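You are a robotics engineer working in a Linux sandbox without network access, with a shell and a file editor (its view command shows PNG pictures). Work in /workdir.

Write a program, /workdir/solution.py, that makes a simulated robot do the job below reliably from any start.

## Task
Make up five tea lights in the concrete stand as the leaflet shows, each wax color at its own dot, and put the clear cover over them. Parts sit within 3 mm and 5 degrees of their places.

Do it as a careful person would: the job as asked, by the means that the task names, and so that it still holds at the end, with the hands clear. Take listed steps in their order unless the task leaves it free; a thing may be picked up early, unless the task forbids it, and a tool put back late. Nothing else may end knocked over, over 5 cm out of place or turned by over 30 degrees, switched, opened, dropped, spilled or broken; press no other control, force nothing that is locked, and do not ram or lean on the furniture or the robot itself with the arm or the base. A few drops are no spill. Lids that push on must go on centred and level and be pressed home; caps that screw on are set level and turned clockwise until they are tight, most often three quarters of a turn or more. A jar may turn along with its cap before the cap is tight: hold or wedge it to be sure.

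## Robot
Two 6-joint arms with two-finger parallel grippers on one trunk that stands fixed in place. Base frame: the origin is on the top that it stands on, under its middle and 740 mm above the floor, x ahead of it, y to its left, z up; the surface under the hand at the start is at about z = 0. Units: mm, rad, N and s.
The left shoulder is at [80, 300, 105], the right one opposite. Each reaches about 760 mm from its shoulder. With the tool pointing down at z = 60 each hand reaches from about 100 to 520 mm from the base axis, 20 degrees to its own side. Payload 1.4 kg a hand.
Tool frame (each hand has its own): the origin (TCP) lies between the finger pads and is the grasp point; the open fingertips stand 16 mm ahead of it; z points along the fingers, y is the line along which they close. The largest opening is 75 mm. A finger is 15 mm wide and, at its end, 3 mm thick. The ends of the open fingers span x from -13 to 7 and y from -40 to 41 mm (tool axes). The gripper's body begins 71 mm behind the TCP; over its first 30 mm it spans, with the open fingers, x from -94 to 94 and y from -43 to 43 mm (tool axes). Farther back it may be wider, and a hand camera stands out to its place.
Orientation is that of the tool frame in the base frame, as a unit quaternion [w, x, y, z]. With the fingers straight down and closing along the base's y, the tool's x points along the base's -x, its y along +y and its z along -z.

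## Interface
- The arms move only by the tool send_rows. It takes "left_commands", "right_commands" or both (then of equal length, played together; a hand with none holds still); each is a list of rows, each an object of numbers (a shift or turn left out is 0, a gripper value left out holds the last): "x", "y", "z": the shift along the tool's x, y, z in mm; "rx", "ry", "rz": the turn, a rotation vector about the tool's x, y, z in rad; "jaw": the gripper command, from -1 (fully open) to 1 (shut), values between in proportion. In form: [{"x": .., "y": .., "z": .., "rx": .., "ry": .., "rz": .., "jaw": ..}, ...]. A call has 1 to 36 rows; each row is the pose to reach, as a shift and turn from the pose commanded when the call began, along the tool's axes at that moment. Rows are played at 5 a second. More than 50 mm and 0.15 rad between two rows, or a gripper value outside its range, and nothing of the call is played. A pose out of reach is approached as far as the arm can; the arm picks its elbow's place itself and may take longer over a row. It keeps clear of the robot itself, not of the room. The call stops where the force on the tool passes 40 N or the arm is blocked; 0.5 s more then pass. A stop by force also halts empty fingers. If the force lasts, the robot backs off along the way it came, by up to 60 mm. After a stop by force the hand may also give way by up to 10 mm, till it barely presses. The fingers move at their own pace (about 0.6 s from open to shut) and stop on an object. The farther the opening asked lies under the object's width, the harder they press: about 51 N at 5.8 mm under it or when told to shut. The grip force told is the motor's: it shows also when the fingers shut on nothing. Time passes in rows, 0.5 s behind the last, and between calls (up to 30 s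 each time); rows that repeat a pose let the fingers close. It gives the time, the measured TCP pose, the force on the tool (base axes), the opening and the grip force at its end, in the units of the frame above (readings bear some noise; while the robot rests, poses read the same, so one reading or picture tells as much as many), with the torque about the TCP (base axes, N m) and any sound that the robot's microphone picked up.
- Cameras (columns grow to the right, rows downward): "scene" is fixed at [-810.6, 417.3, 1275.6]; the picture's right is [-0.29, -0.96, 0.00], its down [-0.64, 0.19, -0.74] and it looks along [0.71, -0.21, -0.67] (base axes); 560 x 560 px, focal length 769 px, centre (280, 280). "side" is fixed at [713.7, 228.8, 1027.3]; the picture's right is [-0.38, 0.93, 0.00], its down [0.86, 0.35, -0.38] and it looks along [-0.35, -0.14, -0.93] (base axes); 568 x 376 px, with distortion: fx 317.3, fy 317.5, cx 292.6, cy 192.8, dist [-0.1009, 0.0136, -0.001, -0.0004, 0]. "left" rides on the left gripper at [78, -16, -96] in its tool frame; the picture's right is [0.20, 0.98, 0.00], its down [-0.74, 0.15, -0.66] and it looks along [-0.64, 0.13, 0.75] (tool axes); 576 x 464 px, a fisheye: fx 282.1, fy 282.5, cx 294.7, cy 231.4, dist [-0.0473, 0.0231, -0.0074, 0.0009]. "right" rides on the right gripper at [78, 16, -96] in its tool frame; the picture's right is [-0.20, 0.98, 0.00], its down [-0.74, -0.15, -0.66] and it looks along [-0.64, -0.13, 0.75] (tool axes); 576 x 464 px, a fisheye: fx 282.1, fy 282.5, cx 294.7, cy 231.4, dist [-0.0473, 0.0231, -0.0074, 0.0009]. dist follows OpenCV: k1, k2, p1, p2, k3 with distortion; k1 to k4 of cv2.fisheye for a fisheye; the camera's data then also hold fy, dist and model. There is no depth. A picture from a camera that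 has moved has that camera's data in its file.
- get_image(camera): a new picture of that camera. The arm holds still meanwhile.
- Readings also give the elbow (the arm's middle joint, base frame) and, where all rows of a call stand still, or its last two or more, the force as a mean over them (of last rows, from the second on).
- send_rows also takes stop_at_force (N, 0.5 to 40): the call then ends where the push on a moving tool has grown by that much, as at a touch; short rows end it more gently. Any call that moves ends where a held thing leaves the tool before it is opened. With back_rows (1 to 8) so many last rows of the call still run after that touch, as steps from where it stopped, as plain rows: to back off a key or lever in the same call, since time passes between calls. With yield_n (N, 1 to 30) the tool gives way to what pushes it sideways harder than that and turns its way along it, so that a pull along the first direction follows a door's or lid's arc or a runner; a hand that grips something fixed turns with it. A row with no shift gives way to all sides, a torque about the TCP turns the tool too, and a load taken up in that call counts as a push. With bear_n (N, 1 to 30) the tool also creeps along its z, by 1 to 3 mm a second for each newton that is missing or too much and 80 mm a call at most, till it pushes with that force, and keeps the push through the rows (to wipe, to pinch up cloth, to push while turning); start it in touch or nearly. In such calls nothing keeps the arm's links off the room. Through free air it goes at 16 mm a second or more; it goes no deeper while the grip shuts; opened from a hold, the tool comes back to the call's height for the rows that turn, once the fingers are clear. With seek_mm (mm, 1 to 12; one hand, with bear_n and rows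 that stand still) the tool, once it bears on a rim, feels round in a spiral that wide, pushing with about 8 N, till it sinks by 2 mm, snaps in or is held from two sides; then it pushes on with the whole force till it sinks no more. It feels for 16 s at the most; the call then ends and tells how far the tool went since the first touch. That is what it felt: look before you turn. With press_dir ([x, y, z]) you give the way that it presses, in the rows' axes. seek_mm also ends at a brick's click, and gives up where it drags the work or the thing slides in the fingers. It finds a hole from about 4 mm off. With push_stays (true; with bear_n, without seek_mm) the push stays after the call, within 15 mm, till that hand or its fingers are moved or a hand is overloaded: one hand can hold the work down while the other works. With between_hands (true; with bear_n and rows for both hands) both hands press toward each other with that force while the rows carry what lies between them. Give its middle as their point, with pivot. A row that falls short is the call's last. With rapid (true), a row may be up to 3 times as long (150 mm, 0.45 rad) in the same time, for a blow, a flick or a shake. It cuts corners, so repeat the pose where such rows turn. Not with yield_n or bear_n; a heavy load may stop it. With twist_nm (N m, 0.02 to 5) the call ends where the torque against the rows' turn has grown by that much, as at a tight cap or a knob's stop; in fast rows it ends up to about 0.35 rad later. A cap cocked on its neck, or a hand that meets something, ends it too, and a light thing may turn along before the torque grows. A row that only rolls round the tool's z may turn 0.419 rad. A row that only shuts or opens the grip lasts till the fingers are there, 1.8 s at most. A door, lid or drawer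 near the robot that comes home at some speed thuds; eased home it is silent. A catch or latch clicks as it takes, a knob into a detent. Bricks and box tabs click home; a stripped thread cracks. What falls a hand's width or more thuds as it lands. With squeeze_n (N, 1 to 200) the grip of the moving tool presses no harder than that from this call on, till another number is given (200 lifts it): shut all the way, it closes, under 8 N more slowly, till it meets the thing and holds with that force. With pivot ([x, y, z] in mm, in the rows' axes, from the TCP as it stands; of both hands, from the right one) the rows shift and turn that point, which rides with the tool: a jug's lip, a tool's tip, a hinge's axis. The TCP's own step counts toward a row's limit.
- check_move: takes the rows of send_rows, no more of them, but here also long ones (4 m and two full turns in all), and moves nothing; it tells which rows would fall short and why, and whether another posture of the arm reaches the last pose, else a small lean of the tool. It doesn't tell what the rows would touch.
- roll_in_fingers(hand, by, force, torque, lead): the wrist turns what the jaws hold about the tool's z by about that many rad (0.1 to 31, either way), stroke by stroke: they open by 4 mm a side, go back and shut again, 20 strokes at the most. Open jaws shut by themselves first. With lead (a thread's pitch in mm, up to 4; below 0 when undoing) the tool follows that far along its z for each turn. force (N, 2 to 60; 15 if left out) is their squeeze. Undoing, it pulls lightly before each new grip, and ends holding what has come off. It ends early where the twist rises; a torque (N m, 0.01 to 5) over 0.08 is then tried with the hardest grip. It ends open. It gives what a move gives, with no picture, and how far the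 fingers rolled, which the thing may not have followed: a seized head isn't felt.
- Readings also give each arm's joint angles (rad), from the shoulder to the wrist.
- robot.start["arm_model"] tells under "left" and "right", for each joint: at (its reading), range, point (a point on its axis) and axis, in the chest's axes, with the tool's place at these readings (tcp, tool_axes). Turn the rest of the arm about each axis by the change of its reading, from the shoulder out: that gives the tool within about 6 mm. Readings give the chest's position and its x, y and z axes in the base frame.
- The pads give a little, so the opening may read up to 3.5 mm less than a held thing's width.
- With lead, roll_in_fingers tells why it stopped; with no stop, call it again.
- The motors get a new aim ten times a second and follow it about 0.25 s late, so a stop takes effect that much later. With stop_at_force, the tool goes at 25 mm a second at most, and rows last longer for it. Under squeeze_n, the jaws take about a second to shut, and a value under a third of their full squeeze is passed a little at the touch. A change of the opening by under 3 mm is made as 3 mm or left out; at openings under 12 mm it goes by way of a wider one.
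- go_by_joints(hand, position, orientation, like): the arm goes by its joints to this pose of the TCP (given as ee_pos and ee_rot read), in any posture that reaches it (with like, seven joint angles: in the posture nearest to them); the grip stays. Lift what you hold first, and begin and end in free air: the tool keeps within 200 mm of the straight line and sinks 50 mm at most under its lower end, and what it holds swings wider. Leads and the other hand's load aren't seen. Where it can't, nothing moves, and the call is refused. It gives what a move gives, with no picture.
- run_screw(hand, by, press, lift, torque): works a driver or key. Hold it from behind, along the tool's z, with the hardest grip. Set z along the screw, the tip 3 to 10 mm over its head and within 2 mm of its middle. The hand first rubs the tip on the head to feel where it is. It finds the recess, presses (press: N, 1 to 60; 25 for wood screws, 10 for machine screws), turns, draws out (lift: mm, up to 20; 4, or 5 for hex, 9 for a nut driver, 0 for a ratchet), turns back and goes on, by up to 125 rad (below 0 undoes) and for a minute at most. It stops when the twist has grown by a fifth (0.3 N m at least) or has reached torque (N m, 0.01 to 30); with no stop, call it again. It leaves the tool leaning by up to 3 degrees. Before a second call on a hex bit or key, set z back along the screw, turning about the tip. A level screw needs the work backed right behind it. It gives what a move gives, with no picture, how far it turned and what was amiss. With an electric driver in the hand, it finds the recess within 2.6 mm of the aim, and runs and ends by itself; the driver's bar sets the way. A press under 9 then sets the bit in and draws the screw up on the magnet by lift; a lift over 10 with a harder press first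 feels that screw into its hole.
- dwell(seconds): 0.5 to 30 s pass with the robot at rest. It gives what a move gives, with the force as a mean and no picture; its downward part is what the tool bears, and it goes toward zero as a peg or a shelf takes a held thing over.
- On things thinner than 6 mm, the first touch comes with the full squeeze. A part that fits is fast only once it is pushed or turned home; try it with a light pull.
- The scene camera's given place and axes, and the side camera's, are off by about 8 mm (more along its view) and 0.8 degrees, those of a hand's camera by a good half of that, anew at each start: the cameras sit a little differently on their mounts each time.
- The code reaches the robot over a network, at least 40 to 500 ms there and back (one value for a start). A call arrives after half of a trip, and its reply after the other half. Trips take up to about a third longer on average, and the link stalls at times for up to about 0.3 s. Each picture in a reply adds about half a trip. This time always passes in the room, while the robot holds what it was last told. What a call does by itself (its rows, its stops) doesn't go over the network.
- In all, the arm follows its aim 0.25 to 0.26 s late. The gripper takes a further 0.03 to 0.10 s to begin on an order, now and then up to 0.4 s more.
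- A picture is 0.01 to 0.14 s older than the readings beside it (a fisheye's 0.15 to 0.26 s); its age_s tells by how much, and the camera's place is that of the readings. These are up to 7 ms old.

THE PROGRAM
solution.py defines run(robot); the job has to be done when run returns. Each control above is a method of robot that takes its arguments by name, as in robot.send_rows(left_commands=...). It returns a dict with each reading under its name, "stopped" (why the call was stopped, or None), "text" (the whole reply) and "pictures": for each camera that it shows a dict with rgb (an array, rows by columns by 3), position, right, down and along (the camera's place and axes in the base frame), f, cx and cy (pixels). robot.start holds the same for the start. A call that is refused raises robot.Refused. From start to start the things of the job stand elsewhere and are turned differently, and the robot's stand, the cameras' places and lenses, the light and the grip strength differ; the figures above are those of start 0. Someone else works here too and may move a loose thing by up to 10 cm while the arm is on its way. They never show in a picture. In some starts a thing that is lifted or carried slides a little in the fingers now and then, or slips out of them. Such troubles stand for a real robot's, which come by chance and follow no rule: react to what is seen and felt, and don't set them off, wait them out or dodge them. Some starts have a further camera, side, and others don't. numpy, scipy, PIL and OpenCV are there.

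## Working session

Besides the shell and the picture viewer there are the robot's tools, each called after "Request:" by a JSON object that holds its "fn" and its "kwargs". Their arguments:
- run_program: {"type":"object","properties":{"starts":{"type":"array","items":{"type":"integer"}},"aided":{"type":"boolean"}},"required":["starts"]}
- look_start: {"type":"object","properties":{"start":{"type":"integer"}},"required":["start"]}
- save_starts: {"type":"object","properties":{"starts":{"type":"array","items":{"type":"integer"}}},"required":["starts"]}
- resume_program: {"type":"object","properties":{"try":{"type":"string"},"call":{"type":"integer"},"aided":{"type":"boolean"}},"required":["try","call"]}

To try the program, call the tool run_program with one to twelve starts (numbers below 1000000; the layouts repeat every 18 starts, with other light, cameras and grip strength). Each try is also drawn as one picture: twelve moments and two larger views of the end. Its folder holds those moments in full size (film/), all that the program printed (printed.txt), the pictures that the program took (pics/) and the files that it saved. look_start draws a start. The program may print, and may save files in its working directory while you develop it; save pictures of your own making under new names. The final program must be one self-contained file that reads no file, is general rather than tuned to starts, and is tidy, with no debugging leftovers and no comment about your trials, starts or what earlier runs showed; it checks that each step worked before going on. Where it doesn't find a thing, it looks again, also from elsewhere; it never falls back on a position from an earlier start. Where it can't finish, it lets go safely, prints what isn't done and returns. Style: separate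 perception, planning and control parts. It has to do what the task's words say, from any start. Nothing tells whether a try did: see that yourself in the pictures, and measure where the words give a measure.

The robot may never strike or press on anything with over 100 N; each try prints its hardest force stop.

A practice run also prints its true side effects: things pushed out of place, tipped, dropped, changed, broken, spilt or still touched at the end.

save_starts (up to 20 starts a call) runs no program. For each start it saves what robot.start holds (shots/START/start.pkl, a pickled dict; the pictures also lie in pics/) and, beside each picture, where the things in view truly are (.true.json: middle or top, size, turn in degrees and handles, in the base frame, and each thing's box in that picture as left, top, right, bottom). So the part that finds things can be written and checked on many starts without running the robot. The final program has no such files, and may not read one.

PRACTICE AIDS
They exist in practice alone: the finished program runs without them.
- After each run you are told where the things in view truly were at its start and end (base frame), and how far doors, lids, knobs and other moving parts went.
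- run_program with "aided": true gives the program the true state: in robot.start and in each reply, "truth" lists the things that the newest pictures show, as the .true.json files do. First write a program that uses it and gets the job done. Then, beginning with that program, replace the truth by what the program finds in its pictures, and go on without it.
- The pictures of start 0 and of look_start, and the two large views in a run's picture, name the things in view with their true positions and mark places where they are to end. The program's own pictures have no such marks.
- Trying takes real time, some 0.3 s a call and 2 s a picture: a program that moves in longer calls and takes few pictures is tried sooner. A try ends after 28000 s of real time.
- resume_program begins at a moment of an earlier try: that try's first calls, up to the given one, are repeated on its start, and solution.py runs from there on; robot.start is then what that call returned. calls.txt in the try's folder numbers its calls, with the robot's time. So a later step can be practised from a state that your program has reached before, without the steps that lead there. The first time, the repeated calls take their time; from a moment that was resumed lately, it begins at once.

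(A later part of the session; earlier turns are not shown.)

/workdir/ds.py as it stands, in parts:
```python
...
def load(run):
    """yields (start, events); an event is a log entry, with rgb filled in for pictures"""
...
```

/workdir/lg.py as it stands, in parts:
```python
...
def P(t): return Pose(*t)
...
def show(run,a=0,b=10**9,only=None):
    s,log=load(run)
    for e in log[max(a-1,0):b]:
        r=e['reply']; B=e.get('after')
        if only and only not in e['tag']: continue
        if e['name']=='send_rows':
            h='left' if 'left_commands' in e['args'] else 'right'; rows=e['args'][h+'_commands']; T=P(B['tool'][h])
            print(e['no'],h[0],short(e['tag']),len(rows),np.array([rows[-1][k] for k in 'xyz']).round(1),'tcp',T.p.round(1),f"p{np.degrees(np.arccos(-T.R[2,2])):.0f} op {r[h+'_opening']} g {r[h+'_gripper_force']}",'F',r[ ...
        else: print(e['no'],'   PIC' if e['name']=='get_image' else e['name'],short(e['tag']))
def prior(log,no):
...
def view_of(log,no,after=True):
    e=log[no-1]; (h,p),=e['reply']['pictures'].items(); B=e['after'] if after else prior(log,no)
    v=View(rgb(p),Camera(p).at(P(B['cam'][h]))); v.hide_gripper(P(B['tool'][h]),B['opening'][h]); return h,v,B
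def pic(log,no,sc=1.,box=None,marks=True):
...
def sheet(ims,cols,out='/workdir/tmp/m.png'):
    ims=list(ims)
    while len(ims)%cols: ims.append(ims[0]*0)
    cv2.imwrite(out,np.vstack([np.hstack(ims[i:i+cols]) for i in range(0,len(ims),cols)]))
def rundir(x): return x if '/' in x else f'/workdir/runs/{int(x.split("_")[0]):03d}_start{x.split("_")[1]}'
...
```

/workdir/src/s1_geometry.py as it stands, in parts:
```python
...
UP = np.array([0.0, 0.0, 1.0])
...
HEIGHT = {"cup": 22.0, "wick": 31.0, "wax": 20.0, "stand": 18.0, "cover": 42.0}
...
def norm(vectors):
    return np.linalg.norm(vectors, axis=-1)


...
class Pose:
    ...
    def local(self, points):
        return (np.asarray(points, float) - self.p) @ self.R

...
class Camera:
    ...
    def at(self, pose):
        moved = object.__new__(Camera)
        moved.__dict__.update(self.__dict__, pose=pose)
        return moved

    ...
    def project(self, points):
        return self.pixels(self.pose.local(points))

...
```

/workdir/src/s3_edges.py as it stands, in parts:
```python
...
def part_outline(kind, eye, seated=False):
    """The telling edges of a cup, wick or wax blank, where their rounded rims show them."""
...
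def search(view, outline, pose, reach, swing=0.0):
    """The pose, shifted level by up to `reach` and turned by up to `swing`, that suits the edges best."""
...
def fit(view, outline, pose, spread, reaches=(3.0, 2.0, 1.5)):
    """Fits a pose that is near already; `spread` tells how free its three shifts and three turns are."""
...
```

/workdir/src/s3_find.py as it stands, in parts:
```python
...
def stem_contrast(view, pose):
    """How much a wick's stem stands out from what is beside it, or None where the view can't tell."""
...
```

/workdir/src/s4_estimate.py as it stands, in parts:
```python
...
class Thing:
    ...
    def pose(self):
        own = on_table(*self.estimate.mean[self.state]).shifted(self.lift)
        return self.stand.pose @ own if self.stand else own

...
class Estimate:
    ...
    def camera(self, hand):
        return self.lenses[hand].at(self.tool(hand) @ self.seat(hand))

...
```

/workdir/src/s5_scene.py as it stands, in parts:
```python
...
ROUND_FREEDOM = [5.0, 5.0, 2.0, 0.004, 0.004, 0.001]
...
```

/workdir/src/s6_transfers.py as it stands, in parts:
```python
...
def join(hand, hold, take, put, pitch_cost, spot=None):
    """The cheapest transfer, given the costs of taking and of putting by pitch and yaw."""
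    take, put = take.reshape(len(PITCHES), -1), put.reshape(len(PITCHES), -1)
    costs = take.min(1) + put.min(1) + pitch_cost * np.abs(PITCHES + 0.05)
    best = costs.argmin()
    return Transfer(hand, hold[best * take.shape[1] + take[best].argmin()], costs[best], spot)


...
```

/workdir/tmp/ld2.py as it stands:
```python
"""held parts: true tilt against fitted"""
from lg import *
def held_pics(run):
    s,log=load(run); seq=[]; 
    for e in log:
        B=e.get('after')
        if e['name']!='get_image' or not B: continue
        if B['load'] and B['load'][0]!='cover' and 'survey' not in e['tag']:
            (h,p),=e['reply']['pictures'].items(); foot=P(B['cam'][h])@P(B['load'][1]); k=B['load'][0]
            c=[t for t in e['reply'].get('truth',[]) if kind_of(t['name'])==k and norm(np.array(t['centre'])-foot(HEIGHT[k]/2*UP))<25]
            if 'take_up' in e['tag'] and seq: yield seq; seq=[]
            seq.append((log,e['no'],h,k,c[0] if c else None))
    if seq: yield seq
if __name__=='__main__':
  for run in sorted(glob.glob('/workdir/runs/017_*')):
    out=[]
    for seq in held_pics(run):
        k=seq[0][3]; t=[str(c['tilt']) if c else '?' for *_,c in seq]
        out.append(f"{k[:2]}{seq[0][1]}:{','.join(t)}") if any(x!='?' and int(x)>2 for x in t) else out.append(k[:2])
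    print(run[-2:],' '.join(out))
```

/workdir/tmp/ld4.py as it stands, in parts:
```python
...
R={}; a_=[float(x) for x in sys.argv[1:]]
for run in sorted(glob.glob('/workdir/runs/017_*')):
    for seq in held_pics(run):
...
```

```bash
cd /workdir/tmp && cat > ld6.py <<'E'
from ld2 import *
for run in sorted(glob.glob(f'/workdir/runs/{int(sys.argv[1]):03d}_*')):
    for seq in held_pics(run):
        row=[]
        for log,no,h,k,c in seq:
            if c is None or 'pick_far' in log[no-1]['tag']: continue
            B=log[no-1]['after']; T=P(B['tool'][h]); mid=(P(B['cam'][h])@P(B['load'][1]))(HEIGHT[k]/2*UP)
            row.append((no,c['tilt'],*((np.array(c['centre'])-mid)@T.R)))
        A=np.array(row)
        if len(A)>1 and norm(A[:,2:]-A[0,2:]).max()>2.2: print(run[-2:],k,' '.join(f"#{a[0]:.0f} t{a[1]:.0f} {a[2:].round(1)}" for a in A[:7]))
E
python3 ld6.py 17 | cut -c1-220
```

```text
54 cup #57 t2 [ 7.1 -5.2  0.1] #59 t2 [ 3.1 -4.9 -0.8] #61 t2 [ 2.7 -5.2 -0.9] #63 t2 [ 3.3 -5.3 -0.7] #65 t3 [ 3.2 -5.5 -0.4] #79 t0 [-5.6 -5.6 -0.3]
54 cup #81 t2 [-5.9 -6.3  0.1] #83 t1 [ 1.3 -5.8 -0.3] #85 t1 [ 1.8 -5.8 -0.8] #87 t0 [ 1.1 -6.2 -0.3] #89 t1 [ 2.  -6.5 -0.1] #104 t1 [-1.4 -5.3 -2.7]
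54 cup #106 t1 [-1.2 -5.3 -4.1] #108 t1 [-1.3 -5.5 -1.1]
54 cup #133 t2 [ 3.3 -2.4 -2.3] #146 t1 [ 1.  -2.2  0. ]
54 cup #148 t1 [ 1.9 -2.7  0.2] #150 t1 [6.2 2.8 0.1] #152 t1 [5.8 2.6 0.1] #154 t3 [ 6.6  2.9 -0.4] #166 t2 [-4.5 -5.5  0.2]
54 cup #168 t2 [-5.1 -5.6  1.3] #170 t2 [-2.7 -4.6  0. ] #172 t2 [-2.5 -4.6 -0.8] #174 t2 [-2.9 -4.1 -0.2] #176 t2 [-3.  -4.7 -0.8] #178 t2 [-2.2 -4.9  0. ] #180 t4 [-1.9 -4.9 -1. ]
55 cup #134 t9 [ 2.2 -8.1 -2.3] #136 t8 [ 1.6  5.5 -1.8] #138 t8 [ 1.2  5.6 -1.3] #140 t8 [ 1.8  5.2 -1.7] #142 t9 [ 1.4  4.9 -1.9] #154 t4 [ 4.1  5.6 -1.8]
55 cup #156 t5 [ 4.2  6.2 -1.4] #158 t4 [ 1.9 -6.8 -0.8] #160 t4 [ 2.2 -6.7 -1.5] #162 t4 [ 2.5 -7.1 -1.3] #164 t4 [ 1.9 -6.6 -1.3] #178 t0 [ 5.2 -1.2 -3.8]
55 cup #180 t1 [ 6.3  0.3 -4.3] #183 t0 [-3.1  6.9  2.6] #198 t1 [ 6.4 -2.6 -4.6]
55 cup #200 t1 [ 6.5 -3.  -4.4] #202 t1 [ 4.1 -4.9 -3.4] #216 t3 [ 7.   2.7 -0.7]
55 cup #218 t3 [ 6.5  2.8 -0.4] #220 t3 [ 5.7  4.3 -0.5] #222 t3 [ 6.   5.1 -0.5] #223 t3 [ 6.   5.  -0.6] #225 t3 [ 6.6  4.6 -0.6] #227 t4 [ 6.3  4.9 -1.1]
56 cup #53 t1 [-2.9  0.7 -0.2] #55 t1 [-0.6  3.9 -0.1] #57 t1 [-0.5  4.5 -0.9] #59 t1 [-1.1  4.4 -0.4] #70 t0 [-4.   0.3 -0.2]
56 cup #72 t1 [-3.7  0.3  0.5] #74 t0 [-2.3  3.2  0. ] #76 t0 [-1.6  3.8  0. ] #78 t1 [-1.9  3.3  0.4] #80 t1 [-2.3  3.7 -0.1] #100 t1 [-1.9 -0.  -1.2]
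56 cup #102 t1 [-0.2  0.5 -1.6] #104 t1 [-0.8  3.  -2. ] #106 t0 [-0.8  3.3 -2.1] #108 t1 [-0.5  3.3 -1.8] #110 t2 [-1.1  3.4 -1.9] #112 t2 [-1.3  2.8 -1.7] #114 t2 [-1.2  3.1 -1.3]
56 cup #127 t1 [-0.6  1.6  1.3] #129 t1 [-1.8  0.7  0.4] #142 t1 [-2.6  0.9 -2.1]
56 cup #144 t2 [-2.9  0.6 -0.8] #146 t1 [-2.1  2.4 -0.6] #148 t1 [-2.3  2.7 -1.2] #150 t2 [-1.8  3.3 -1.2] #163 t1 [-2.7 -2.9 -0.1]
56 wick #165 t1 [-2. -4. -0.] #167 t1 [-1.1  4.  -0.2] #169 t1 [-0.9  4.1  0.1] #171 t1 [-0.7  4.6 -1.1] #173 t1 [-0.5  3.9  0. ] #175 t1 [-1.1  4.4 -0.7] #177 t5 [ 0.1  3.3 -0.9]
56 wick #190 t0 [-2.5  3.  -0.4] #192 t0 [ 0.5  4.5 -0.2] #194 t0 [0.6 4.  0.1] #196 t0 [0.3 4.1 0.2] #207 t0 [-4.1  1.  -0.7]
56 wick #209 t0 [-3.4  0.8  0.1] #211 t0 [-2.   3.9  0.3] #213 t0 [-1.4  3.9  0.4] #215 t0 [-1.7  4.  -0.4] #217 t0 [-1.6  3.8 -0.5] #228 t0 [-3.5  1.7 -0.7]
56 wick #230 t0 [-4.   1.6 -0.4] #232 t0 [-2.7  2.1  0.5] #234 t0 [-2.9  3.6  0.4] #236 t0 [-2.9  3.2  0.6] #238 t0 [-3.4  2.7 -0.2] #251 t0 [-0.8  1.8 -1.3]
56 wick #253 t2 [-0.6  2.1 -0.7] #255 t0 [-1.6  2.2 -1.6] #257 t0 [-1.3  2.4 -1. ] #259 t0 [-1.6  2.5 -1.1] #261 t0 [-1.6  1.7 -1. ] #263 t0 [-1.6  2.  -1.1] #265 t0 [-2.1  2.1 -0.7]
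56 wax #282 t0 [-0.3  3.4  0.5] #284 t0 [-1.5  4.  -0.3] #286 t0 [-1.3  4.1  0.1] #288 t0 [-0.8  4.1  0.2] #290 t0 [-1.2  4.1 -0. ] #292 t0 [-1.   4.4  0.1] #294 t0 [-1.2  3.7  0. ]
56 wax #311 t0 [-3.8  2.9  0. ] #313 t0 [-1.6 -3.4 -0.1] #315 t0 [-2.3 -4.   0.2] #317 t0 [-1.8 -3.8 -0.5] #319 t0 [-1.5 -3.9 -0.3] #321 t0 [-2.  -3.3  0.1] #323 t0 [-2.2 -4.  -0.4]
56 wax #338 t0 [-0.6  3.4  0.1] #340 t0 [-2.1 -4.2  0.8] #342 t0 [-2.  -3.7  0.3] #344 t0 [-1.8 -3.9 -0. ] #346 t0 [-1.4 -3.6  0.4] #348 t0 [-1.3 -3.1  1. ] #361 t0 [-0.3  3.6 -0. ]
56 wax #363 t0 [0.2 3.9 0.2] #365 t0 [1.4 3.5 0.3] #367 t0 [1.1 3.8 0.6] #369 t0 [1.4 4.3 0.5] #371 t0 [ 1.5  3.8 -0.1] #382 t0 [-4.4 -0.4 -0.2]
56 wax #384 t0 [-4.2 -0.2 -0.1] #387 t0 [2.  3.7 0.1] #389 t0 [1.4 4.5 0.3] #391 t0 [1.5 4.2 0.5] #393 t0 [1.1 4.  1. ] #395 t0 [1.  4.  0.2] #408 t0 [4.5 0.4 0.2]
56 wax #410 t0 [4.9 0.7 0.7] #412 t0 [0.7 4.2 0.8] #414 t0 [1.1 3.7 0.4] #416 t0 [0.7 4.4 0.7]
57 cup #57 t1 [ 6.2 -5.5  0.1] #59 t0 [ 6.8 -4.6  0.3] #61 t0 [ 7.1 -5.1  0.9] #63 t0 [ 7.5 -4.5  0.7] #65 t1 [ 7.1 -4.4  0.6] #78 t1 [4.2 7.3 0.2]
57 cup #80 t3 [4.9 7.1 0.9] #82 t3 [ 8.4 -3.7  1.1] #84 t3 [ 9.  -3.4  0.6] #86 t3 [ 8.1 -3.5  0.6] #88 t3 [ 8.8 -3.8  0.2] #99 t1 [6.2 4.5 0.3]
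57 cup #101 t1 [6.9 4.3 0. ] #103 t1 [ 8.9 -1.8  0.9] #105 t1 [ 8.7 -1.5  0.5] #107 t2 [ 8.3 -1.2  1. ] #118 t1 [-5.5  4.9 -0.3]
57 cup #120 t1 [-5.5  4.7 -0.3] #122 t1 [8.5 0.3 0.4] #124 t1 [ 8.  -0.1  0.9] #126 t1 [7.7 0.7 0.9] #128 t1 [8.2 0.9 0.7] #139 t1 [-1.7  6.4 -0.1]
57 wick #141 t1 [-2.4  7.2 -0.1] #143 t1 [8.6 0.4 0.3] #145 t0 [ 7.7 -0.   0.3] #147 t1 [8.4 0.4 0.7] #149 t1 [ 8.3 -0.3  0.2] #160 t0 [ 8.3  2.3 -0. ]
57 wick #162 t0 [8.6 2.  0.7] #164 t0 [ 6.9 -4.3  0.8] #166 t0 [ 6.4 -4.7  0.9] #168 t0 [ 6.7 -4.7  0.5] #179 t0 [ 7.4  2.7 -0.1]
57 wick #181 t0 [7.7 3.6 0.5] #183 t1 [ 8.5 -2.9 -0.2] #185 t0 [ 8.4 -3.3  0.6] #187 t0 [ 8.3 -2.9  0.6] #189 t0 [ 7.8 -3.6 -0.2] #200 t0 [ 7.8  5.1 -1.1]
57 wick #202 t0 [ 7.8  4.6 -0.4] #204 t0 [ 9.1 -1.9 -0.5] #206 t0 [ 8.6 -1.8 -1.2] #208 t0 [ 8.9 -1.6 -0.7] #210 t0 [ 8.7 -2.2 -1.1] #212 t0 [ 9.2 -1.6 -0.9] #223 t0 [ 4.1 -6.7 -0.3]
57 wick #225 t0 [ 4.5 -7.5 -0. ] #227 t0 [ 8.6 -2.4  0.7] #229 t0 [ 8.1 -1.9  0.4] #231 t0 [ 8.6 -1.6  0.4] #242 t0 [ 4.6 -7.4 -0.2]
57 wax #244 t0 [ 4.5 -7.6  0.1] #246 t0 [8.7 1.  0.7] #248 t0 [8.6 1.1 0.1] #250 t0 [8.7 0.8 0.7] #252 t0 [ 7.9  0.3 -0.1] #265 t0 [ 6.2 -6.4  0.3]
57 wax #267 t0 [ 5.3 -6.4  0.5] #269 t1 [ 6.9 -5.2  0.8] #271 t0 [ 6.2 -4.5  0.5] #273 t0 [ 6.5 -4.7  0.7] #275 t0 [ 6.6 -5.3  0.4] #288 t0 [-4.  -7.  -0.2]
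57 wax #290 t1 [-4.  -8.  -0.5] #292 t0 [ 6.8 -5.9  0.8] #294 t0 [ 5.4 -6.1  0.4] #296 t0 [ 6.3 -6.2  0.8] #298 t0 [ 5.9 -6.2  0.3] #322 t0 [ 5.2 -5.4 -2.3]
57 wax #324 t1 [ 6.9 -4.8 -3. ] #326 t1 [ 5.5  4.5 -1.1] #328 t0 [ 6.   4.1 -1.7] #330 t0 [ 6.1  4.1 -1.7] #332 t0 [ 5.3  3.8 -1.1] #334 t0 [ 5.8  3.4 -1.6] #349 t0 [ 1.9 -8.7  0.1]
57 wax #351 t0 [ 1.5 -8.3  0.2] #353 t0 [ 6.2 -4.3  0.9] #355 t0 [ 6.1 -4.7  1.2] #357 t0 [ 6.  -4.5  0. ] #369 t0 [ 8.8  1.7 -0. ]
57 wax #371 t0 [9.6 1.7 0.7] #373 t1 [0.6 9.7 0.7] #387 t0 [ 3.3 -7.6  0.2]
57 wax #389 t1 [ 3.  -7.6  0.6] #391 t0 [7.2 4.3 1.1] #393 t0 [6.4 4.8 0.4] #395 t0 [6.4 5.2 1. ] #397 t0 [6.9 4.7 1.1] #399 t0 [6.5 4.5 0.5]
58 cup #57 t1 [-2.3  0.9  0. ] #59 t1 [-0.7  3.2 -0.1] #61 t1 [-0.6  2.8  0.1] #63 t1 [-0.9  2.8 -0.4] #65 t1 [-0.8  2.3 -0.2] #76 t2 [ 3.7 -4.2 -2.8]
58 cup #78 t2 [ 3.6 -3.8 -2.9] #80 t2 [ 0.5  2.2 -3.2] #82 t2 [ 0.7  2.1 -3.2] #84 t2 [ 0.5  1.9 -2.7] #86 t4 [ 1.   1.4 -3.1] #99 t1 [-2.6  0.4  1.9]
58 cup #101 t1 [-2.   0.1  1.6] #103 t1 [-2.9 -2.7  1.6] #116 t2 [-2.5 -1.8 -1.1]
58 cup #118 t2 [-2.4 -1.8 -0.4] #120 t2 [-2.   0.6 -0.2] #122 t1 [-2.5  0.5 -0.6] #124 t2 [-2.5  1.1 -0.7] #126 t2 [-2.9  1.1 -0.6] #128 t2 [-2.3  0.7 -0.8]
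58 cup #146 t4 [ 3.7 -1.7 -8.4] #159 t1 [-2.6 -1.4 -0.1]
58 cup #161 t1 [-2.1 -1.1 -0.3] #163 t1 [-2.6  1.  -0.7] #165 t1 [-2.   0.7 -0.1] #167 t1 [-2.3  1.1 -0.2] #182 t1 [-0.5 -0.5  0.4]
58 wick #201 t1 [-1.5 -1.2 -0.6] #203 t5 [ 1.3 -2.6 -0.2] #205 t5 [ 1.6 -2.5 -0.5] #207 t7 [ 1.5 -3.  -0.2] #218 t0 [-1.5  2.1 -0.6]
58 wick #220 t0 [-1.8  2.   0.3] #222 t0 [-0.2  2.6  0. ] #224 t0 [0.  3.1 0. ] #226 t0 [ 0.6  2.8 -0.3] #228 t0 [0.2 3.  0.4] #230 t0 [-0.3  2.9  0.2] #241 t0 [-2.7 -0.7 -0.6]
58 wick #243 t0 [-3.   0.4  0.1] #245 t0 [-1.2  2.1  0.7] #247 t0 [-1.5  2.1  0.6] #249 t0 [-2.   2.3  0.2] #262 t0 [-2.5  0.5  0.7]
58 wick #285 t0 [-2.9  1.7 -0.5] #287 t1 [-2.2  1.7  0.7] #289 t1 [-2.7  1.5  0.5] #291 t0 [-2.9  1.8  0.4] #293 t0 [-2.5  1.5 -0.1] #295 t0 [-2.9  1.5  0.7] #307 t0 [-2.  -1.4 -2.6]
58 wax #309 t0 [-1.3 -1.9 -3.3] #311 t0 [ 1.6 -3.  -2.1] #313 t0 [ 0.9 -3.1 -2.3] #315 t0 [ 1.  -2.4 -2.3] #327 t0 [3.4 1.  0.2]
58 wax #329 t1 [3.4 0.7 0.2] #332 t0 [-0.1 -3.   0.7] #334 t1 [-0.8 -2.8  1.2] #336 t1 [-0.2 -3.   0.2] #338 t1 [-0.4 -2.8  1.1] #349 t0 [-2.5  0.2 -0.1]
58 wax #351 t0 [-2.2  0.1 -0.1] #353 t1 [1.  2.4 0.1] #355 t0 [0.9 2.5 0.2] #357 t0 [ 1.2  2.6 -0.1] #359 t0 [1.  2.5 0.5] #361 t0 [1.7 2.9 0. ] #372 t0 [-1.   2.7 -0. ]
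58 wax #374 t0 [-1.8  2.6 -0.2] #376 t0 [-0.3  3.   0.8] #378 t0 [0.2 2.7 0.9] #380 t0 [-0.2  3.2  0.7] #391 t0 [-1.4  2.3 -0.1]
58 wax #415 t0 [-1.4  2.4  0.5] #417 t0 [ 0.  -3.1 -0. ] #419 t0 [-0.3 -2.4  0.3] #421 t0 [-0.6 -2.7  0.3] #423 t0 [ 0.1 -2.7  0.9] #425 t0 [ 0.  -3.   0.7] #450 t0 [-3.1 -0.2 -0.2]
58 wax #473 t0 [-2.  -1.  -0.2] #475 t0 [ 0.2 -3.  -0.5] #477 t0 [-0.4 -2.9 -0.3] #479 t0 [-0.9 -2.9  0.1] #481 t0 [-0.6 -2.4  0. ]
59 cup #51 t1 [-4.3 -3.   0.2] #53 t1 [-2.2  1.3 -0.2] #55 t1 [-2.1  1.3  0.6] #57 t1 [-1.4  1.   0.5] #68 t1 [-4.  -4.6 -0.2]
59 cup #70 t1 [-4.  -4.8 -0.4] #72 t1 [-2.6  0.8  0.1] #74 t1 [-2.4  0.  -0.6] #76 t1 [-2.5  0.5 -0.2] #78 t1 [-2.3  0.2 -0.2] #80 t1 [-2.7  0.7 -0.1] #91 t2 [ 5.1 -5.1 -0.7]
59 cup #93 t3 [ 5.6 -3.8 -0.2] #95 t2 [-2.5 -0.3 -1. ] #97 t2 [-2.3 -0.3 -0.8] #99 t2 [-3.  -0.4 -0.2] #101 t3 [-2.4 -0.1 -0.5] #112 t2 [ 3.4 -7.5 -0.8]
59 cup #114 t2 [ 3.8 -7.4 -0.2] #116 t2 [-3.2 -1.2  0.1] #118 t2 [-2.9 -1.3 -0.4] #120 t2 [-3.1 -1.7  0.1] #131 t0 [-0.6 -6.5  0.3]
59 wick #133 t1 [ 5.1 -5.1 -1.8] #135 t2 [-14.8  -4.5  -2.2] #136 t0 [ 1.2 -2.2  3.7] #138 t0 [-3.1 -3.3  1.6] #139 t0 [-3.1 -3.3  1.6] #153 t0 [-3.4 -3.1  1.7] #155 t0 [-3.1 -3.2  1.1]
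59 wick #170 t0 [-4.8 -0.4 -0.5] #172 t0 [-1.9  1.3  0.5] #174 t0 [-1.6  1.1  0.1] #176 t0 [-1.8  1.4  0.1] #187 t0 [ 0.5 -3.1 -0.5]
59 wick #189 t2 [ 0.3 -3.   0.3] #191 t1 [-2.1  0.6 -0.7] #193 t1 [-2.7  1.2  0. ] #195 t1 [-2.8  0.6 -0.9] #206 t0 [ 0.1  1.5 -0.5]
59 wick #208 t0 [0.1 1.8 0.5] #210 t0 [-3.6 -0.7 -0.5] #212 t0 [-3.7 -0.1 -0.1] #214 t0 [-2.9 -0.2 -0. ] #225 t0 [ 0.9  1.6 -0.5]
59 wick #227 t0 [ 0.6  1.6 -0.3] #229 t0 [-3.2 -1.  -0.1] #231 t0 [-4.  -1.  -0.3] #233 t0 [-4.7 -1.  -0.3] #244 t0 [-0.2  3.4 -0.5]
59 wax #246 t0 [ 0.6  3.5 -0.3] #248 t0 [-4.6 -1.1 -0.1] #250 t0 [-4.7 -0.7  0. ] #252 t0 [-4.6 -0.3 -0.8] #254 t0 [-5.2 -0.5  0.1] #256 t0 [-4.5 -0.4 -0.2] #267 t0 [-4.6  0.5 -0.2]
59 wax #269 t0 [-4.3  0.4  0.6] #271 t0 [-1.6  1.7  0.3] #273 t0 [-1.5  1.6  1.1] #275 t0 [-1.2  2.1  0.7] #286 t0 [-0.7  2.9 -0. ]
59 wax #288 t0 [-0.1  3.   0.1] #290 t0 [-1.5  1.6  0.9] #292 t0 [-2.3  2.6  0.5] #294 t0 [-2.3  2.6  0.4] #296 t0 [-1.9  2.6  0.5] #307 t0 [-0.4  1.7 -0. ]
59 wax #309 t0 [-0.5  1.7  1. ] #311 t0 [ 2.3 -5.5 -0.1] #313 t0 [ 2.5 -5.5  0.4] #315 t0 [ 2.6 -4.6  0. ] #326 t0 [-0.7  0.4 -0. ]
59 wax #328 t0 [-1.   0.5  0.9] #330 t0 [ 1.3 -4.5 -0.1] #332 t0 [ 0.8 -4.6 -0.1] #334 t0 [ 0.9 -5.1  0.5] #345 t0 [ 0.1 -0.5  0. ]
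59 wax #347 t0 [ 0.1 -1.2  0.4] #349 t0 [-1.9  3.6  0.1] #351 t0 [-2.2  3.4  0.1] #353 t0 [-1.6  3.8  0.6]
60 cup #72 t10 [ 4.2  1.2 -1.2] #74 t9 [ 4.5  0.8 -1.4] #76 t9 [ 4.5  1.1 -1.9] #78 t12 [ 4.6  1.6 -2.6] #90 t2 [ 1.1 -2.5 -0.9]
60 cup #92 t3 [ 0.2 -2.7 -0.8] #94 t2 [-0.9 -1.6 -1.4] #96 t2 [-0.6 -1.9 -0.8] #98 t2 [-0.6 -1.5 -0.6] #100 t5 [-0.3 -1.8 -1.1] #111 t0 [-1.2  0.1  0.8]
60 cup #113 t1 [0.4 0.4 0.2] #115 t1 [ 1.9  2.8 -1.3] #128 t1 [2.3 2.9 0.1]
60 cup #130 t1 [ 2.4  2.5 -0.3] #132 t1 [-1.7 -1.2 -0.7] #134 t1 [-1.2 -0.8  0.4] #136 t1 [-1.8 -1.   0.3] #138 t2 [-1.8 -0.9  0. ]
60 cup #157 t1 [ 0.3 -0.9 -2.5] #170 t2 [-1.2 -2.7 -1.1]
60 cup #172 t3 [-1.  -2.6 -0.3] #174 t2 [ 0.7  2.  -0.9] #176 t3 [ 1.1  1.3 -1.3] #178 t3 [ 1.4  1.6 -1.5] #180 t3 [ 1.   2.3 -1.3] #182 t3 [ 1.4  2.  -1. ] #184 t4 [ 2.1  1.9 -1.1]
60 cup #221 t4 [-1.1 -2.6 -1.3] #223 t4 [ 2.5 -2.3 -1.4] #225 t4 [ 3.2 -2.6 -1.5] #227 t4 [ 3.4 -2.4 -1.8]
61 cup #57 t1 [ 3.4 -1.3  0.4] #59 t1 [ 0.5 -3.2 -0.2] #61 t1 [ 0.6 -2.8 -0. ] #63 t1 [ 1.2 -3.   0.6] #65 t1 [ 1.3 -3.1 -0.2] #67 t1 [ 1.  -3.  -0.2] #78 t1 [3.2 1.1 0.2]
61 cup #80 t2 [ 2.9  2.1 -0.4] #82 t1 [ 1.6 -3.2  0.7] #84 t1 [ 1.2 -2.8  0.2] #86 t1 [ 1.7 -3.4 -0.3] #88 t1 [ 1.5 -2.3 -0.4] #99 t1 [ 2.7 -1.   0.2]
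61 cup #101 t1 [ 2.8 -0.9 -0.1] #103 t0 [ 2.6 -2.5  0.2] #105 t1 [ 3.2 -2.   0.5] #107 t2 [ 2.7 -2.6  0.5] #119 t1 [1.9 1.9 0.1]
61 cup #121 t2 [2.1 2.6 0.2] #123 t1 [ 0.7 -4.2 -0.4] #125 t1 [ 0.2 -3.8 -0.3] #127 t1 [ 0.6 -4.  -0.9]
61 cup #150 t2 [ 7.4 -0.1 -5.6] #163 t2 [ 4.4 -0.2 -0.8]
61 wick #165 t3 [ 3.8 -0.2 -0.5] #167 t2 [3.7 1.8 0.2] #169 t2 [3.5 2.2 0.3] #171 t2 [3.7 1.6 0. ] #173 t3 [3.9 2.7 0.7] #184 t0 [ 2.7 -1.8 -0.4]
61 wick #186 t0 [ 2.4 -2.  -0.1] #188 t0 [ 0.7 -3.7  0.7] #190 t0 [ 0.7 -3.4  0.4] #192 t0 [ 1.2 -3.4 -0.2] #194 t0 [ 0.7 -3.1 -0.1] #207 t1 [ 2.8 -2.5 -1.5]
61 wick #209 t2 [ 4.2 -3.2 -1.4] #211 t6 [-0.3 -2.9 -1.4] #213 t7 [ 0.2 -2.2 -1.8] #215 t7 [ 0.7 -2.5 -1.8] #217 t7 [ 0.2 -2.7 -1.9] #219 t7 [ 0.1 -2.6 -1.3] #221 t7 [-0.3 -2.4 -1.8]
61 wick #267 t1 [ 1.4 -3.2  0.2] #269 t0 [-0.3 -3.  -0.4] #271 t0 [-1.  -2.3  0. ] #273 t0 [-1.1 -2.5 -0.3] #284 t0 [ 3.8  1.4 -1.3]
61 wax #286 t0 [ 3.7  1.2 -0.8] #288 t0 [ 1.6  2.8 -0.3] #290 t0 [ 1.6  2.5 -0.6] #292 t0 [ 1.6  3.  -0.3] #294 t0 [ 2.1  3.2 -0. ] #305 t0 [ 1.  -3.2  0. ]
61 wax #307 t0 [ 1.  -3.3  0.4] #309 t0 [ 2.3 -1.7 -0.1] #311 t0 [ 2.6 -2.1  0.8] #313 t0 [ 2.2 -2.  -0.3] #315 t0 [ 2.5 -1.4  0.8] #317 t0 [ 2.  -1.7  0.2] #328 t0 [ 0.8 -2.9  0. ]
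61 wax #330 t0 [ 0.3 -3.6  0. ] #332 t0 [-2.2 -2.8  0.6] #334 t0 [-2.4 -2.3  1.1] #336 t1 [-2.2 -2.2  0.2] #347 t0 [ 0.6 -3.5  0. ]
61 wax #349 t0 [ 0.1 -2.1  0.3] #351 t0 [-2.  -2.7  1. ] #353 t0 [-1.5 -3.4  0.7] #355 t0 [-1.4 -2.8  1. ] #368 t0 [2.9 1.3 0.2]
61 wax #397 t3 [3.6 1.2 1.3] #399 t1 [0.7 1.5 0.3] #401 t1 [0.9 2.1 0.4] #403 t1 [1.5 2.2 0.7] #405 t1 [0.7 2.1 0.3]
62 cup #57 t1 [ 6.4 -3.5 -0. ] #59 t0 [ 0.7 -7.5  0.5] #61 t1 [ 1.  -7.5  0.7] #63 t1 [ 0.8 -7.5 -0.2] #77 t0 [ 6.8  3.5 -4.6]
62 cup #79 t2 [ 7.   4.1 -3.9] #81 t1 [ 5.   6.1 -3.1] #83 t0 [ 4.3  6.9 -3.9] #85 t0 [ 4.4  6.4 -3.8] #87 t1 [ 4.9  6.8 -3.7] #105 t0 [ 6.7 -1.3 -3.4]
62 cup #107 t2 [ 9.9 -1.4 -3.6] #109 t4 [ 5.  -4.8 -3. ] #111 t6 [ 5.  -4.6 -3.2] #113 t6 [ 5.  -4.1 -3.2] #115 t6 [ 5.3 -4.5 -3. ] #117 t6 [ 5.1 -4.9 -3.4] #119 t6 [ 5.1 -4.8 -3.1]
62 cup #134 t5 [ 8.2 -1.6 -6.8] #137 t2 [-2.4 -7.5  0.7]
63 cup #57 t1 [-8.5 -3.1 -0.8] #59 t1 [-5.7  6.  -0.4] #61 t1 [-5.5  6.1 -0.4] #63 t1 [-5.6  6.2 -0.5] #65 t2 [-5.1  5.9 -1.3] #90 t1 [-8.2 -2.1 -0.4]
63 cup #92 t1 [-8.4 -2.2 -0.5] #94 t2 [-6.5  4.6 -0.1] #96 t2 [-7.3  4.7  0.2] #98 t2 [-6.2  4.5 -0.1] #109 t2 [ 5.5 -8.5 -0.7]
63 cup #111 t3 [ 5.1 -8.5  0.4] #113 t3 [-7.9  1.8 -1.3] #115 t2 [-7.4  1.9 -1.2] #117 t3 [-7.4  1.9 -1.6] #128 t1 [-8.2 -4.6 -0.4]
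63 cup #130 t1 [-7.8 -5.  -0.5] #132 t1 [-3.6  7.6  0.2] #134 t1 [-3.2  7.6 -0.4] #136 t1 [-3.7  8.5  0. ] #138 t2 [-2.9  8.2  0.2] #155 t1 [-5.7 -2.9  2.9]
63 cup #157 t1 [-4.5 -4.6  1.9] #159 t0 [-5.3 -3.6  3.2] #172 t1 [-8.6 -3.  -0.4]
63 wick #174 t1 [-8.8 -3.  -0.9] #176 t1 [-0.4 -9.  -0.4] #178 t1 [-1.2 -8.6 -0. ] #180 t1 [-0.7 -9.  -1. ] #191 t0 [-7.7  4.7 -0.9]
63 wick #193 t0 [-7.   4.9  0. ] #195 t0 [-3.   7.9 -0.4] #197 t0 [-3.   7.6 -0.3] #199 t0 [-3.6  7.6 -0.4] #210 t0 [-8.   3.  -0.9]
63 wick #212 t0 [-8.3  3.2 -0.8] #214 t0 [-6.3  5.9 -0.7] #216 t0 [-6.6  5.6 -0.2] #218 t0 [-6.3  5.2 -0.8] #220 t0 [-6.1  5.7  0. ] #231 t0 [-6.7  4.  -0.9]
63 wick #233 t0 [-6.7  4.9 -1. ] #235 t0 [-7.6  2.6 -1.1] #237 t1 [-8.1  2.1 -1.1] #239 t1 [-7.9  2.3 -1.3] #241 t1 [-7.8  2.5 -1.1] #243 t0 [-7.7  2.  -1.4] #256 t0 [ 2.8  8.1 -0.3]
63 wick #258 t1 [2.8 8.  0.5] #260 t1 [-4.5  6.7 -0.5] #262 t0 [-5.3  6.5  0. ] #264 t1 [-5.5  7.   0.2] #266 t0 [-5.5  7.  -0.4] #268 t0 [-4.8  6.9 -0.5] #280 t0 [ 8.9 -5.1  0.9]
63 wax #282 t2 [ 9.3 -3.9  2.3] #284 t1 [ 3.1 -8.4  0.4] #286 t0 [ 2.4 -9.3 -0.1] #288 t0 [ 1.9 -8.5 -0.2] #299 t0 [-9.1  1.  -0.5]
63 wax #301 t0 [-9.3  0.7 -0.2] #303 t1 [0.4 8.4 0.9] #305 t0 [0.  8.8 0.5] #307 t0 [-0.2  8.3  1.4] #309 t0 [-0.2  8.3  1. ] #320 t0 [-4.7  6.9 -0.2]
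63 wax #322 t0 [-4.2  7.6  0.4] #324 t0 [ 0.2 -9.3  0.2] #326 t0 [ 0.7 -9.1 -0.1] #328 t0 [ 0.3 -9.2 -0.2] #330 t0 [ 0.3 -8.4  0.7] #343 t0 [-6.8 -3.9 -0.4]
63 wax #345 t0 [-7.5 -3.3 -0. ] #348 t0 [-2.   8.5  0.1] #350 t1 [-2.1  8.9  0.1] #352 t0 [-2.   8.1  0.1] #364 t0 [-6.5 -1.8  3.3]
63 wax #366 t0 [-6.9 -2.3  3.7] #368 t1 [ 0.3 -8.9  1.7] #370 t0 [-0.3 -9.5  0.7] #372 t0 [-0.3 -9.3  1. ] #374 t0 [-0.5 -9.7 -0.1] #376 t0 [-1.5 -9.1 -0.6] #378 t0 [-0.7 -9.1 -0.1]
63 wax #394 t0 [4.5 6.7 1.4] #396 t1 [ 0.2 -8.9  0.7] #398 t0 [ 0.5 -8.6  0.8] #400 t0 [ 0.2 -9.3  0.7] #402 t0 [-0.  -8.8  0.3]
64 cup #59 t3 [-5.2 -4.7 -0.4] #61 t3 [-4.7  2.4 -1.3] #63 t3 [-5.   2.8 -0.7] #65 t5 [-4.3  2.9 -1.8] #78 t1 [ 3.  -6.7  0.1]
64 cup #80 t2 [ 3.3 -7.7  0.4] #82 t2 [-5.8  1.9 -0.8] #84 t1 [-5.3  2.2 -0.2] #86 t3 [-5.  2. -1.] #101 t3 [-2.3 -6.7 -1.1]
64 cup #103 t3 [-2.7 -6.5 -1. ] #105 t4 [-5.  -1.2 -1.8] #107 t4 [-4.7 -0.2 -1. ] #109 t5 [-4.9 -0.4 -1.8] #111 t5 [-4.9 -0.7 -1.5] #126 t1 [-3.2 -5.6  2.1]
64 cup #128 t2 [-4.  -5.3  2.5] #130 t1 [-3.7 -5.2  2.5] #143 t2 [-3.9 -5.  -1.2]
64 cup #145 t3 [-4.4 -4.6 -0.7] #147 t2 [-5.7 -1.4 -0.6] #149 t2 [-6.  -1.1 -1. ] #151 t2 [-5.7 -0.5 -0.2] #153 t4 [-5.2 -1.  -0.4] #170 t1 [-5.  -8.5  2.6]
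64 wick #172 t2 [-3.5 -8.1  2.6] #174 t1 [-6.  -2.6  3.5] #176 t1 [-5.8 -2.5  3. ] #178 t1 [-6.2 -2.4  3.8] #180 t3 [-6.6 -3.4  2.9] #191 t0 [-4.7  5.2 -0.8]
64 wick #193 t0 [-4.5  5.2 -0.2] #195 t0 [-5.8  3.3 -0.9] #197 t0 [-5.1  2.7 -0.8] #199 t0 [-5.2  3.2 -0.9] #201 t0 [-5.1  3.  -1. ] #212 t0 [-6.5  1.5 -0.8]
64 wick #214 t0 [-6.4  0.8  0.2] #216 t0 [-6.1  1.9 -0.3] #218 t0 [-5.8  2.   0.1] #220 t0 [-6.9  2.  -0.3] #222 t0 [-6.3  2.5 -0.8] #233 t0 [-4.4 -1.6  1.4]
64 wick #235 t0 [-3.3 -1.5  1.4] #237 t0 [-2.8 -5.5  0.3] #250 t0 [-4.7 -3.8 -0.7]
64 wick #252 t0 [-4.8 -3.9  0.1] #254 t0 [-5.7 -0.4 -0.9] #256 t0 [-5.7 -0.7 -1.1] #258 t0 [-5.8 -0.8 -0.2] #260 t0 [-5.2 -0.1 -0.5] #262 t0 [-5.5 -0.1 -0.2] #264 t0 [-5.8 -0.4 -0.8]
64 wick #277 t1 [-0.6  6.6 -0.6] #279 t0 [-5.7 -0.1 -0.4] #281 t1 [-5.7  0.2 -1.1] #283 t1 [-6.2  0.5 -0.8] #285 t1 [-6.4 -0.3 -0.5] #287 t1 [-5.7 -0.3 -0.7] #289 t0 [-5.6  0.1 -0.9]
64 wax #306 t0 [-1.4  5.9 -0.5] #308 t0 [-5.2  0.1 -1.2] #310 t0 [-4.3  0.1 -0.7] #312 t0 [-5.6  0.2 -0.7] #314 t0 [-5.2 -0.1 -0.5] #316 t0 [-5.4 -0.  -0.2] #318 t0 [-5.7  0.1 -0.3]
64 wax #331 t0 [-5.5 -1.  -0. ] #333 t0 [-1.4  4.9  0.5] #335 t0 [-1.2  5.   0.4] #337 t0 [-1.4  5.2  0.5] #348 t0 [-0.2  6.  -1. ]
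64 wax #350 t0 [ 0.4  6.3 -0.5] #352 t0 [-0.  -6.5 -0.7] #354 t0 [-0.2 -6.1 -0.7] #356 t0 [ 0.2 -6.1 -1.2] #369 t0 [-3.8  5.1 -0.2]
64 wax #371 t0 [-3.7  4.6  0.4] #373 t0 [-5.5  0.5  0.2] #375 t0 [-5.8 -0.1 -0. ] #377 t0 [-6.1  0.6  0.5] #379 t0 [-6.   0.5  0.5] #390 t0 [-3.2  5.7 -0.2]
64 wax #392 t0 [-2.8  5.5  0.4] #394 t0 [-5.3  0.1  0.3] #396 t0 [-5.7  0.4  0.7] #398 t0 [-6.4  0.1 -0.2] #409 t0 [-3.3  5.  -0.2]
65 cup #69 t1 [-3.   3.2 -0.4] #71 t2 [-1.4 -5.4 -0.6] #73 t1 [-1.5 -5.2 -0.7] #75 t2 [-0.9 -5.6 -1.4] #87 t1 [-3.2  2.1 -1.2]
65 cup #89 t1 [-3.   2.2 -1. ] #91 t2 [-4.3  0.9 -1.9] #93 t1 [-4.4  0.9 -1.9] #95 t1 [-4.5  0.5 -2. ] #97 t3 [-4.2  0.7 -1.4] #111 t0 [-3.8  3.8  2.8]
65 cup #113 t0 [-3.2  2.5  2. ] #115 t0 [-2.1 -3.6  1.5] #128 t1 [-2.3 -2.9 -0.1]
65 cup #130 t2 [-2.  -2.8 -0.5] #132 t2 [-2.2  6.2 -1.5] #134 t1 [-2.3  6.3 -0.8] #136 t1 [-1.8  5.5 -1.4] #138 t1 [-2.4  5.7 -0.9] #140 t2 [-2.3  5.8 -0.9]
65 cup #173 t2 [-1.7 -2.7 -0.2] #175 t2 [ 3.2 -5.6 -1. ] #177 t2 [ 3.  -6.2 -1. ] #179 t2 [ 3.1 -6.3 -0.6] #181 t2 [ 2.7 -6.3 -0.6] #183 t7 [ 3.6 -5.6 -1. ] #185 t8 [ 4.4 -5.4 -1.1]
65 cup #206 t2 [ 1.7  4.2 -1.8] #220 t2 [-2.4 -3.7 -0.5]
65 wick #222 t2 [-2.5 -2.8 -0.2] #224 t2 [-2.5  6.3 -0.1] #226 t2 [-2.5  6.4  0.3] #228 t2 [-2.   6.4  0.2] #230 t2 [-2.4  6.6  0.4] #232 t2 [-2.5  5.9 -0.2] #234 t2 [-2.6  5.8 -0. ]
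65 wick #249 t0 [-3.4  3.1 -0.1] #251 t0 [-1.1 -5.7 -0.3] #253 t0 [-1.4 -5.9 -0. ] #255 t0 [-0.5 -6.   0.1] #266 t0 [-4.6 -2.5 -0.7]
65 wick #268 t0 [-4.4 -2.4 -0.8] #270 t0 [-3.3 -4.7 -0.3] #272 t0 [-3.4 -4.8 -0.3] #274 t0 [-3.1 -4.5 -0.2] #276 t0 [-4.1 -5.3 -0.4] #278 t0 [-3.4 -4.8 -0.7]
```

```bash
cd /workdir/tmp && cat > wk1.py <<'E'
from lg import *
rows=[]; ims=[]
for run in sorted(glob.glob('/workdir/runs/017_*')):
    s,log=load(run); n=0
    for e in log:
        B=e.get('after')
        if e['name']!='get_image' or not B: continue
        W=[x for x in B['seated'] if x[0]=='wick']
        if len(W)>n and e['tag'].endswith('put_in/look/shoot'):
            n=len(W); h,v,B=view_of(log,e['no']); tcp=P(B['tool'][h]).p
            T=min((P(x[1]) for x in W),key=lambda T:norm((T.p-tcp)[:2])); eye=T.local(v.camera.pose.p)
            o=part_outline('wick',eye); pts=o.points; at=pts+(eye-pts)*(20-pts[:,2:])/(eye[2]-pts[:,2:]); o2=o[norm(at[:,:2])<18.]
            if len(o2)<6: rows.append((len(o2),0,0,0,0,0)); continue
            f=fit(v,o2,search(v,o2,T,3.),ROUND_FREEDOM); st=stem_contrast(v,T)
            rows.append((len(o2),f.seen,f.support,norm((f.pose.p-T.p)[:2]),-9 if st is None else st,np.degrees(np.arctan2(eye[2],norm(eye[:2])))))
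            c=v.camera.project(T(14*UP)); im=cv2.resize(v.raw[...,::-1],None,fx=2,fy=2,interpolation=cv2.INTER_CUBIC); x,y=(c*2).astype(int); im=im[y-90:y+90,x-90:x+90].copy(); cv2.putText(im,f'{run[-2:]}#{e["no"]} {f.support:.2f}',(3,14),0,.45,(0,255,255)); ims.append(im)
A=np.array(rows); print(len(A)); print(np.percentile(A,[0,5,25,50,75,95,100],axis=0).T)
sheet(ims[::2][:18],6)
E
python3 wk1.py
```

```text
37
[[ 2.    7.4  21.   22.   22.   22.   22.  ]
 [ 0.    0.8   1.    1.    1.    1.    1.  ]
 [ 0.    0.11  0.48  0.5   0.57  0.77  0.86]
 [ 0.    0.11  0.33  0.52  0.7   3.03  4.31]
 [-0.19 -0.15 -0.08  0.01  0.05  0.18  0.26]
 [ 0.   37.73 62.96 63.98 64.84 66.51 68.82]]
```

View /workdir/tmp/m.png

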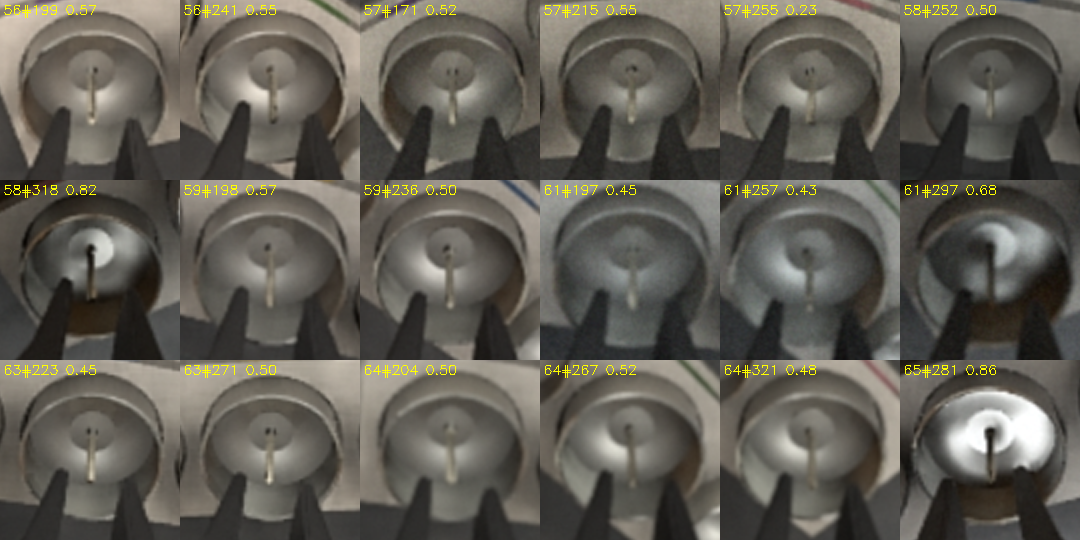

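```bash
cd /workdir/tmp && cat > cv1.py <<'E'
from lg import *
ims=[]
for r in ('17_56','17_61','17_64'):
    s,log=load(rundir(r)); nos=[e['no'] for e in log if e['name']=='get_image' and 'put_cover' in e['tag']]
    for n in (nos[0],nos[-1]): ims.append(pic(log,n,1.,(60,0,520,380),False))
sheet(ims[0::2]+ims[1::2],3)
E
python3 cv1.py
```

```text
(no output)
```

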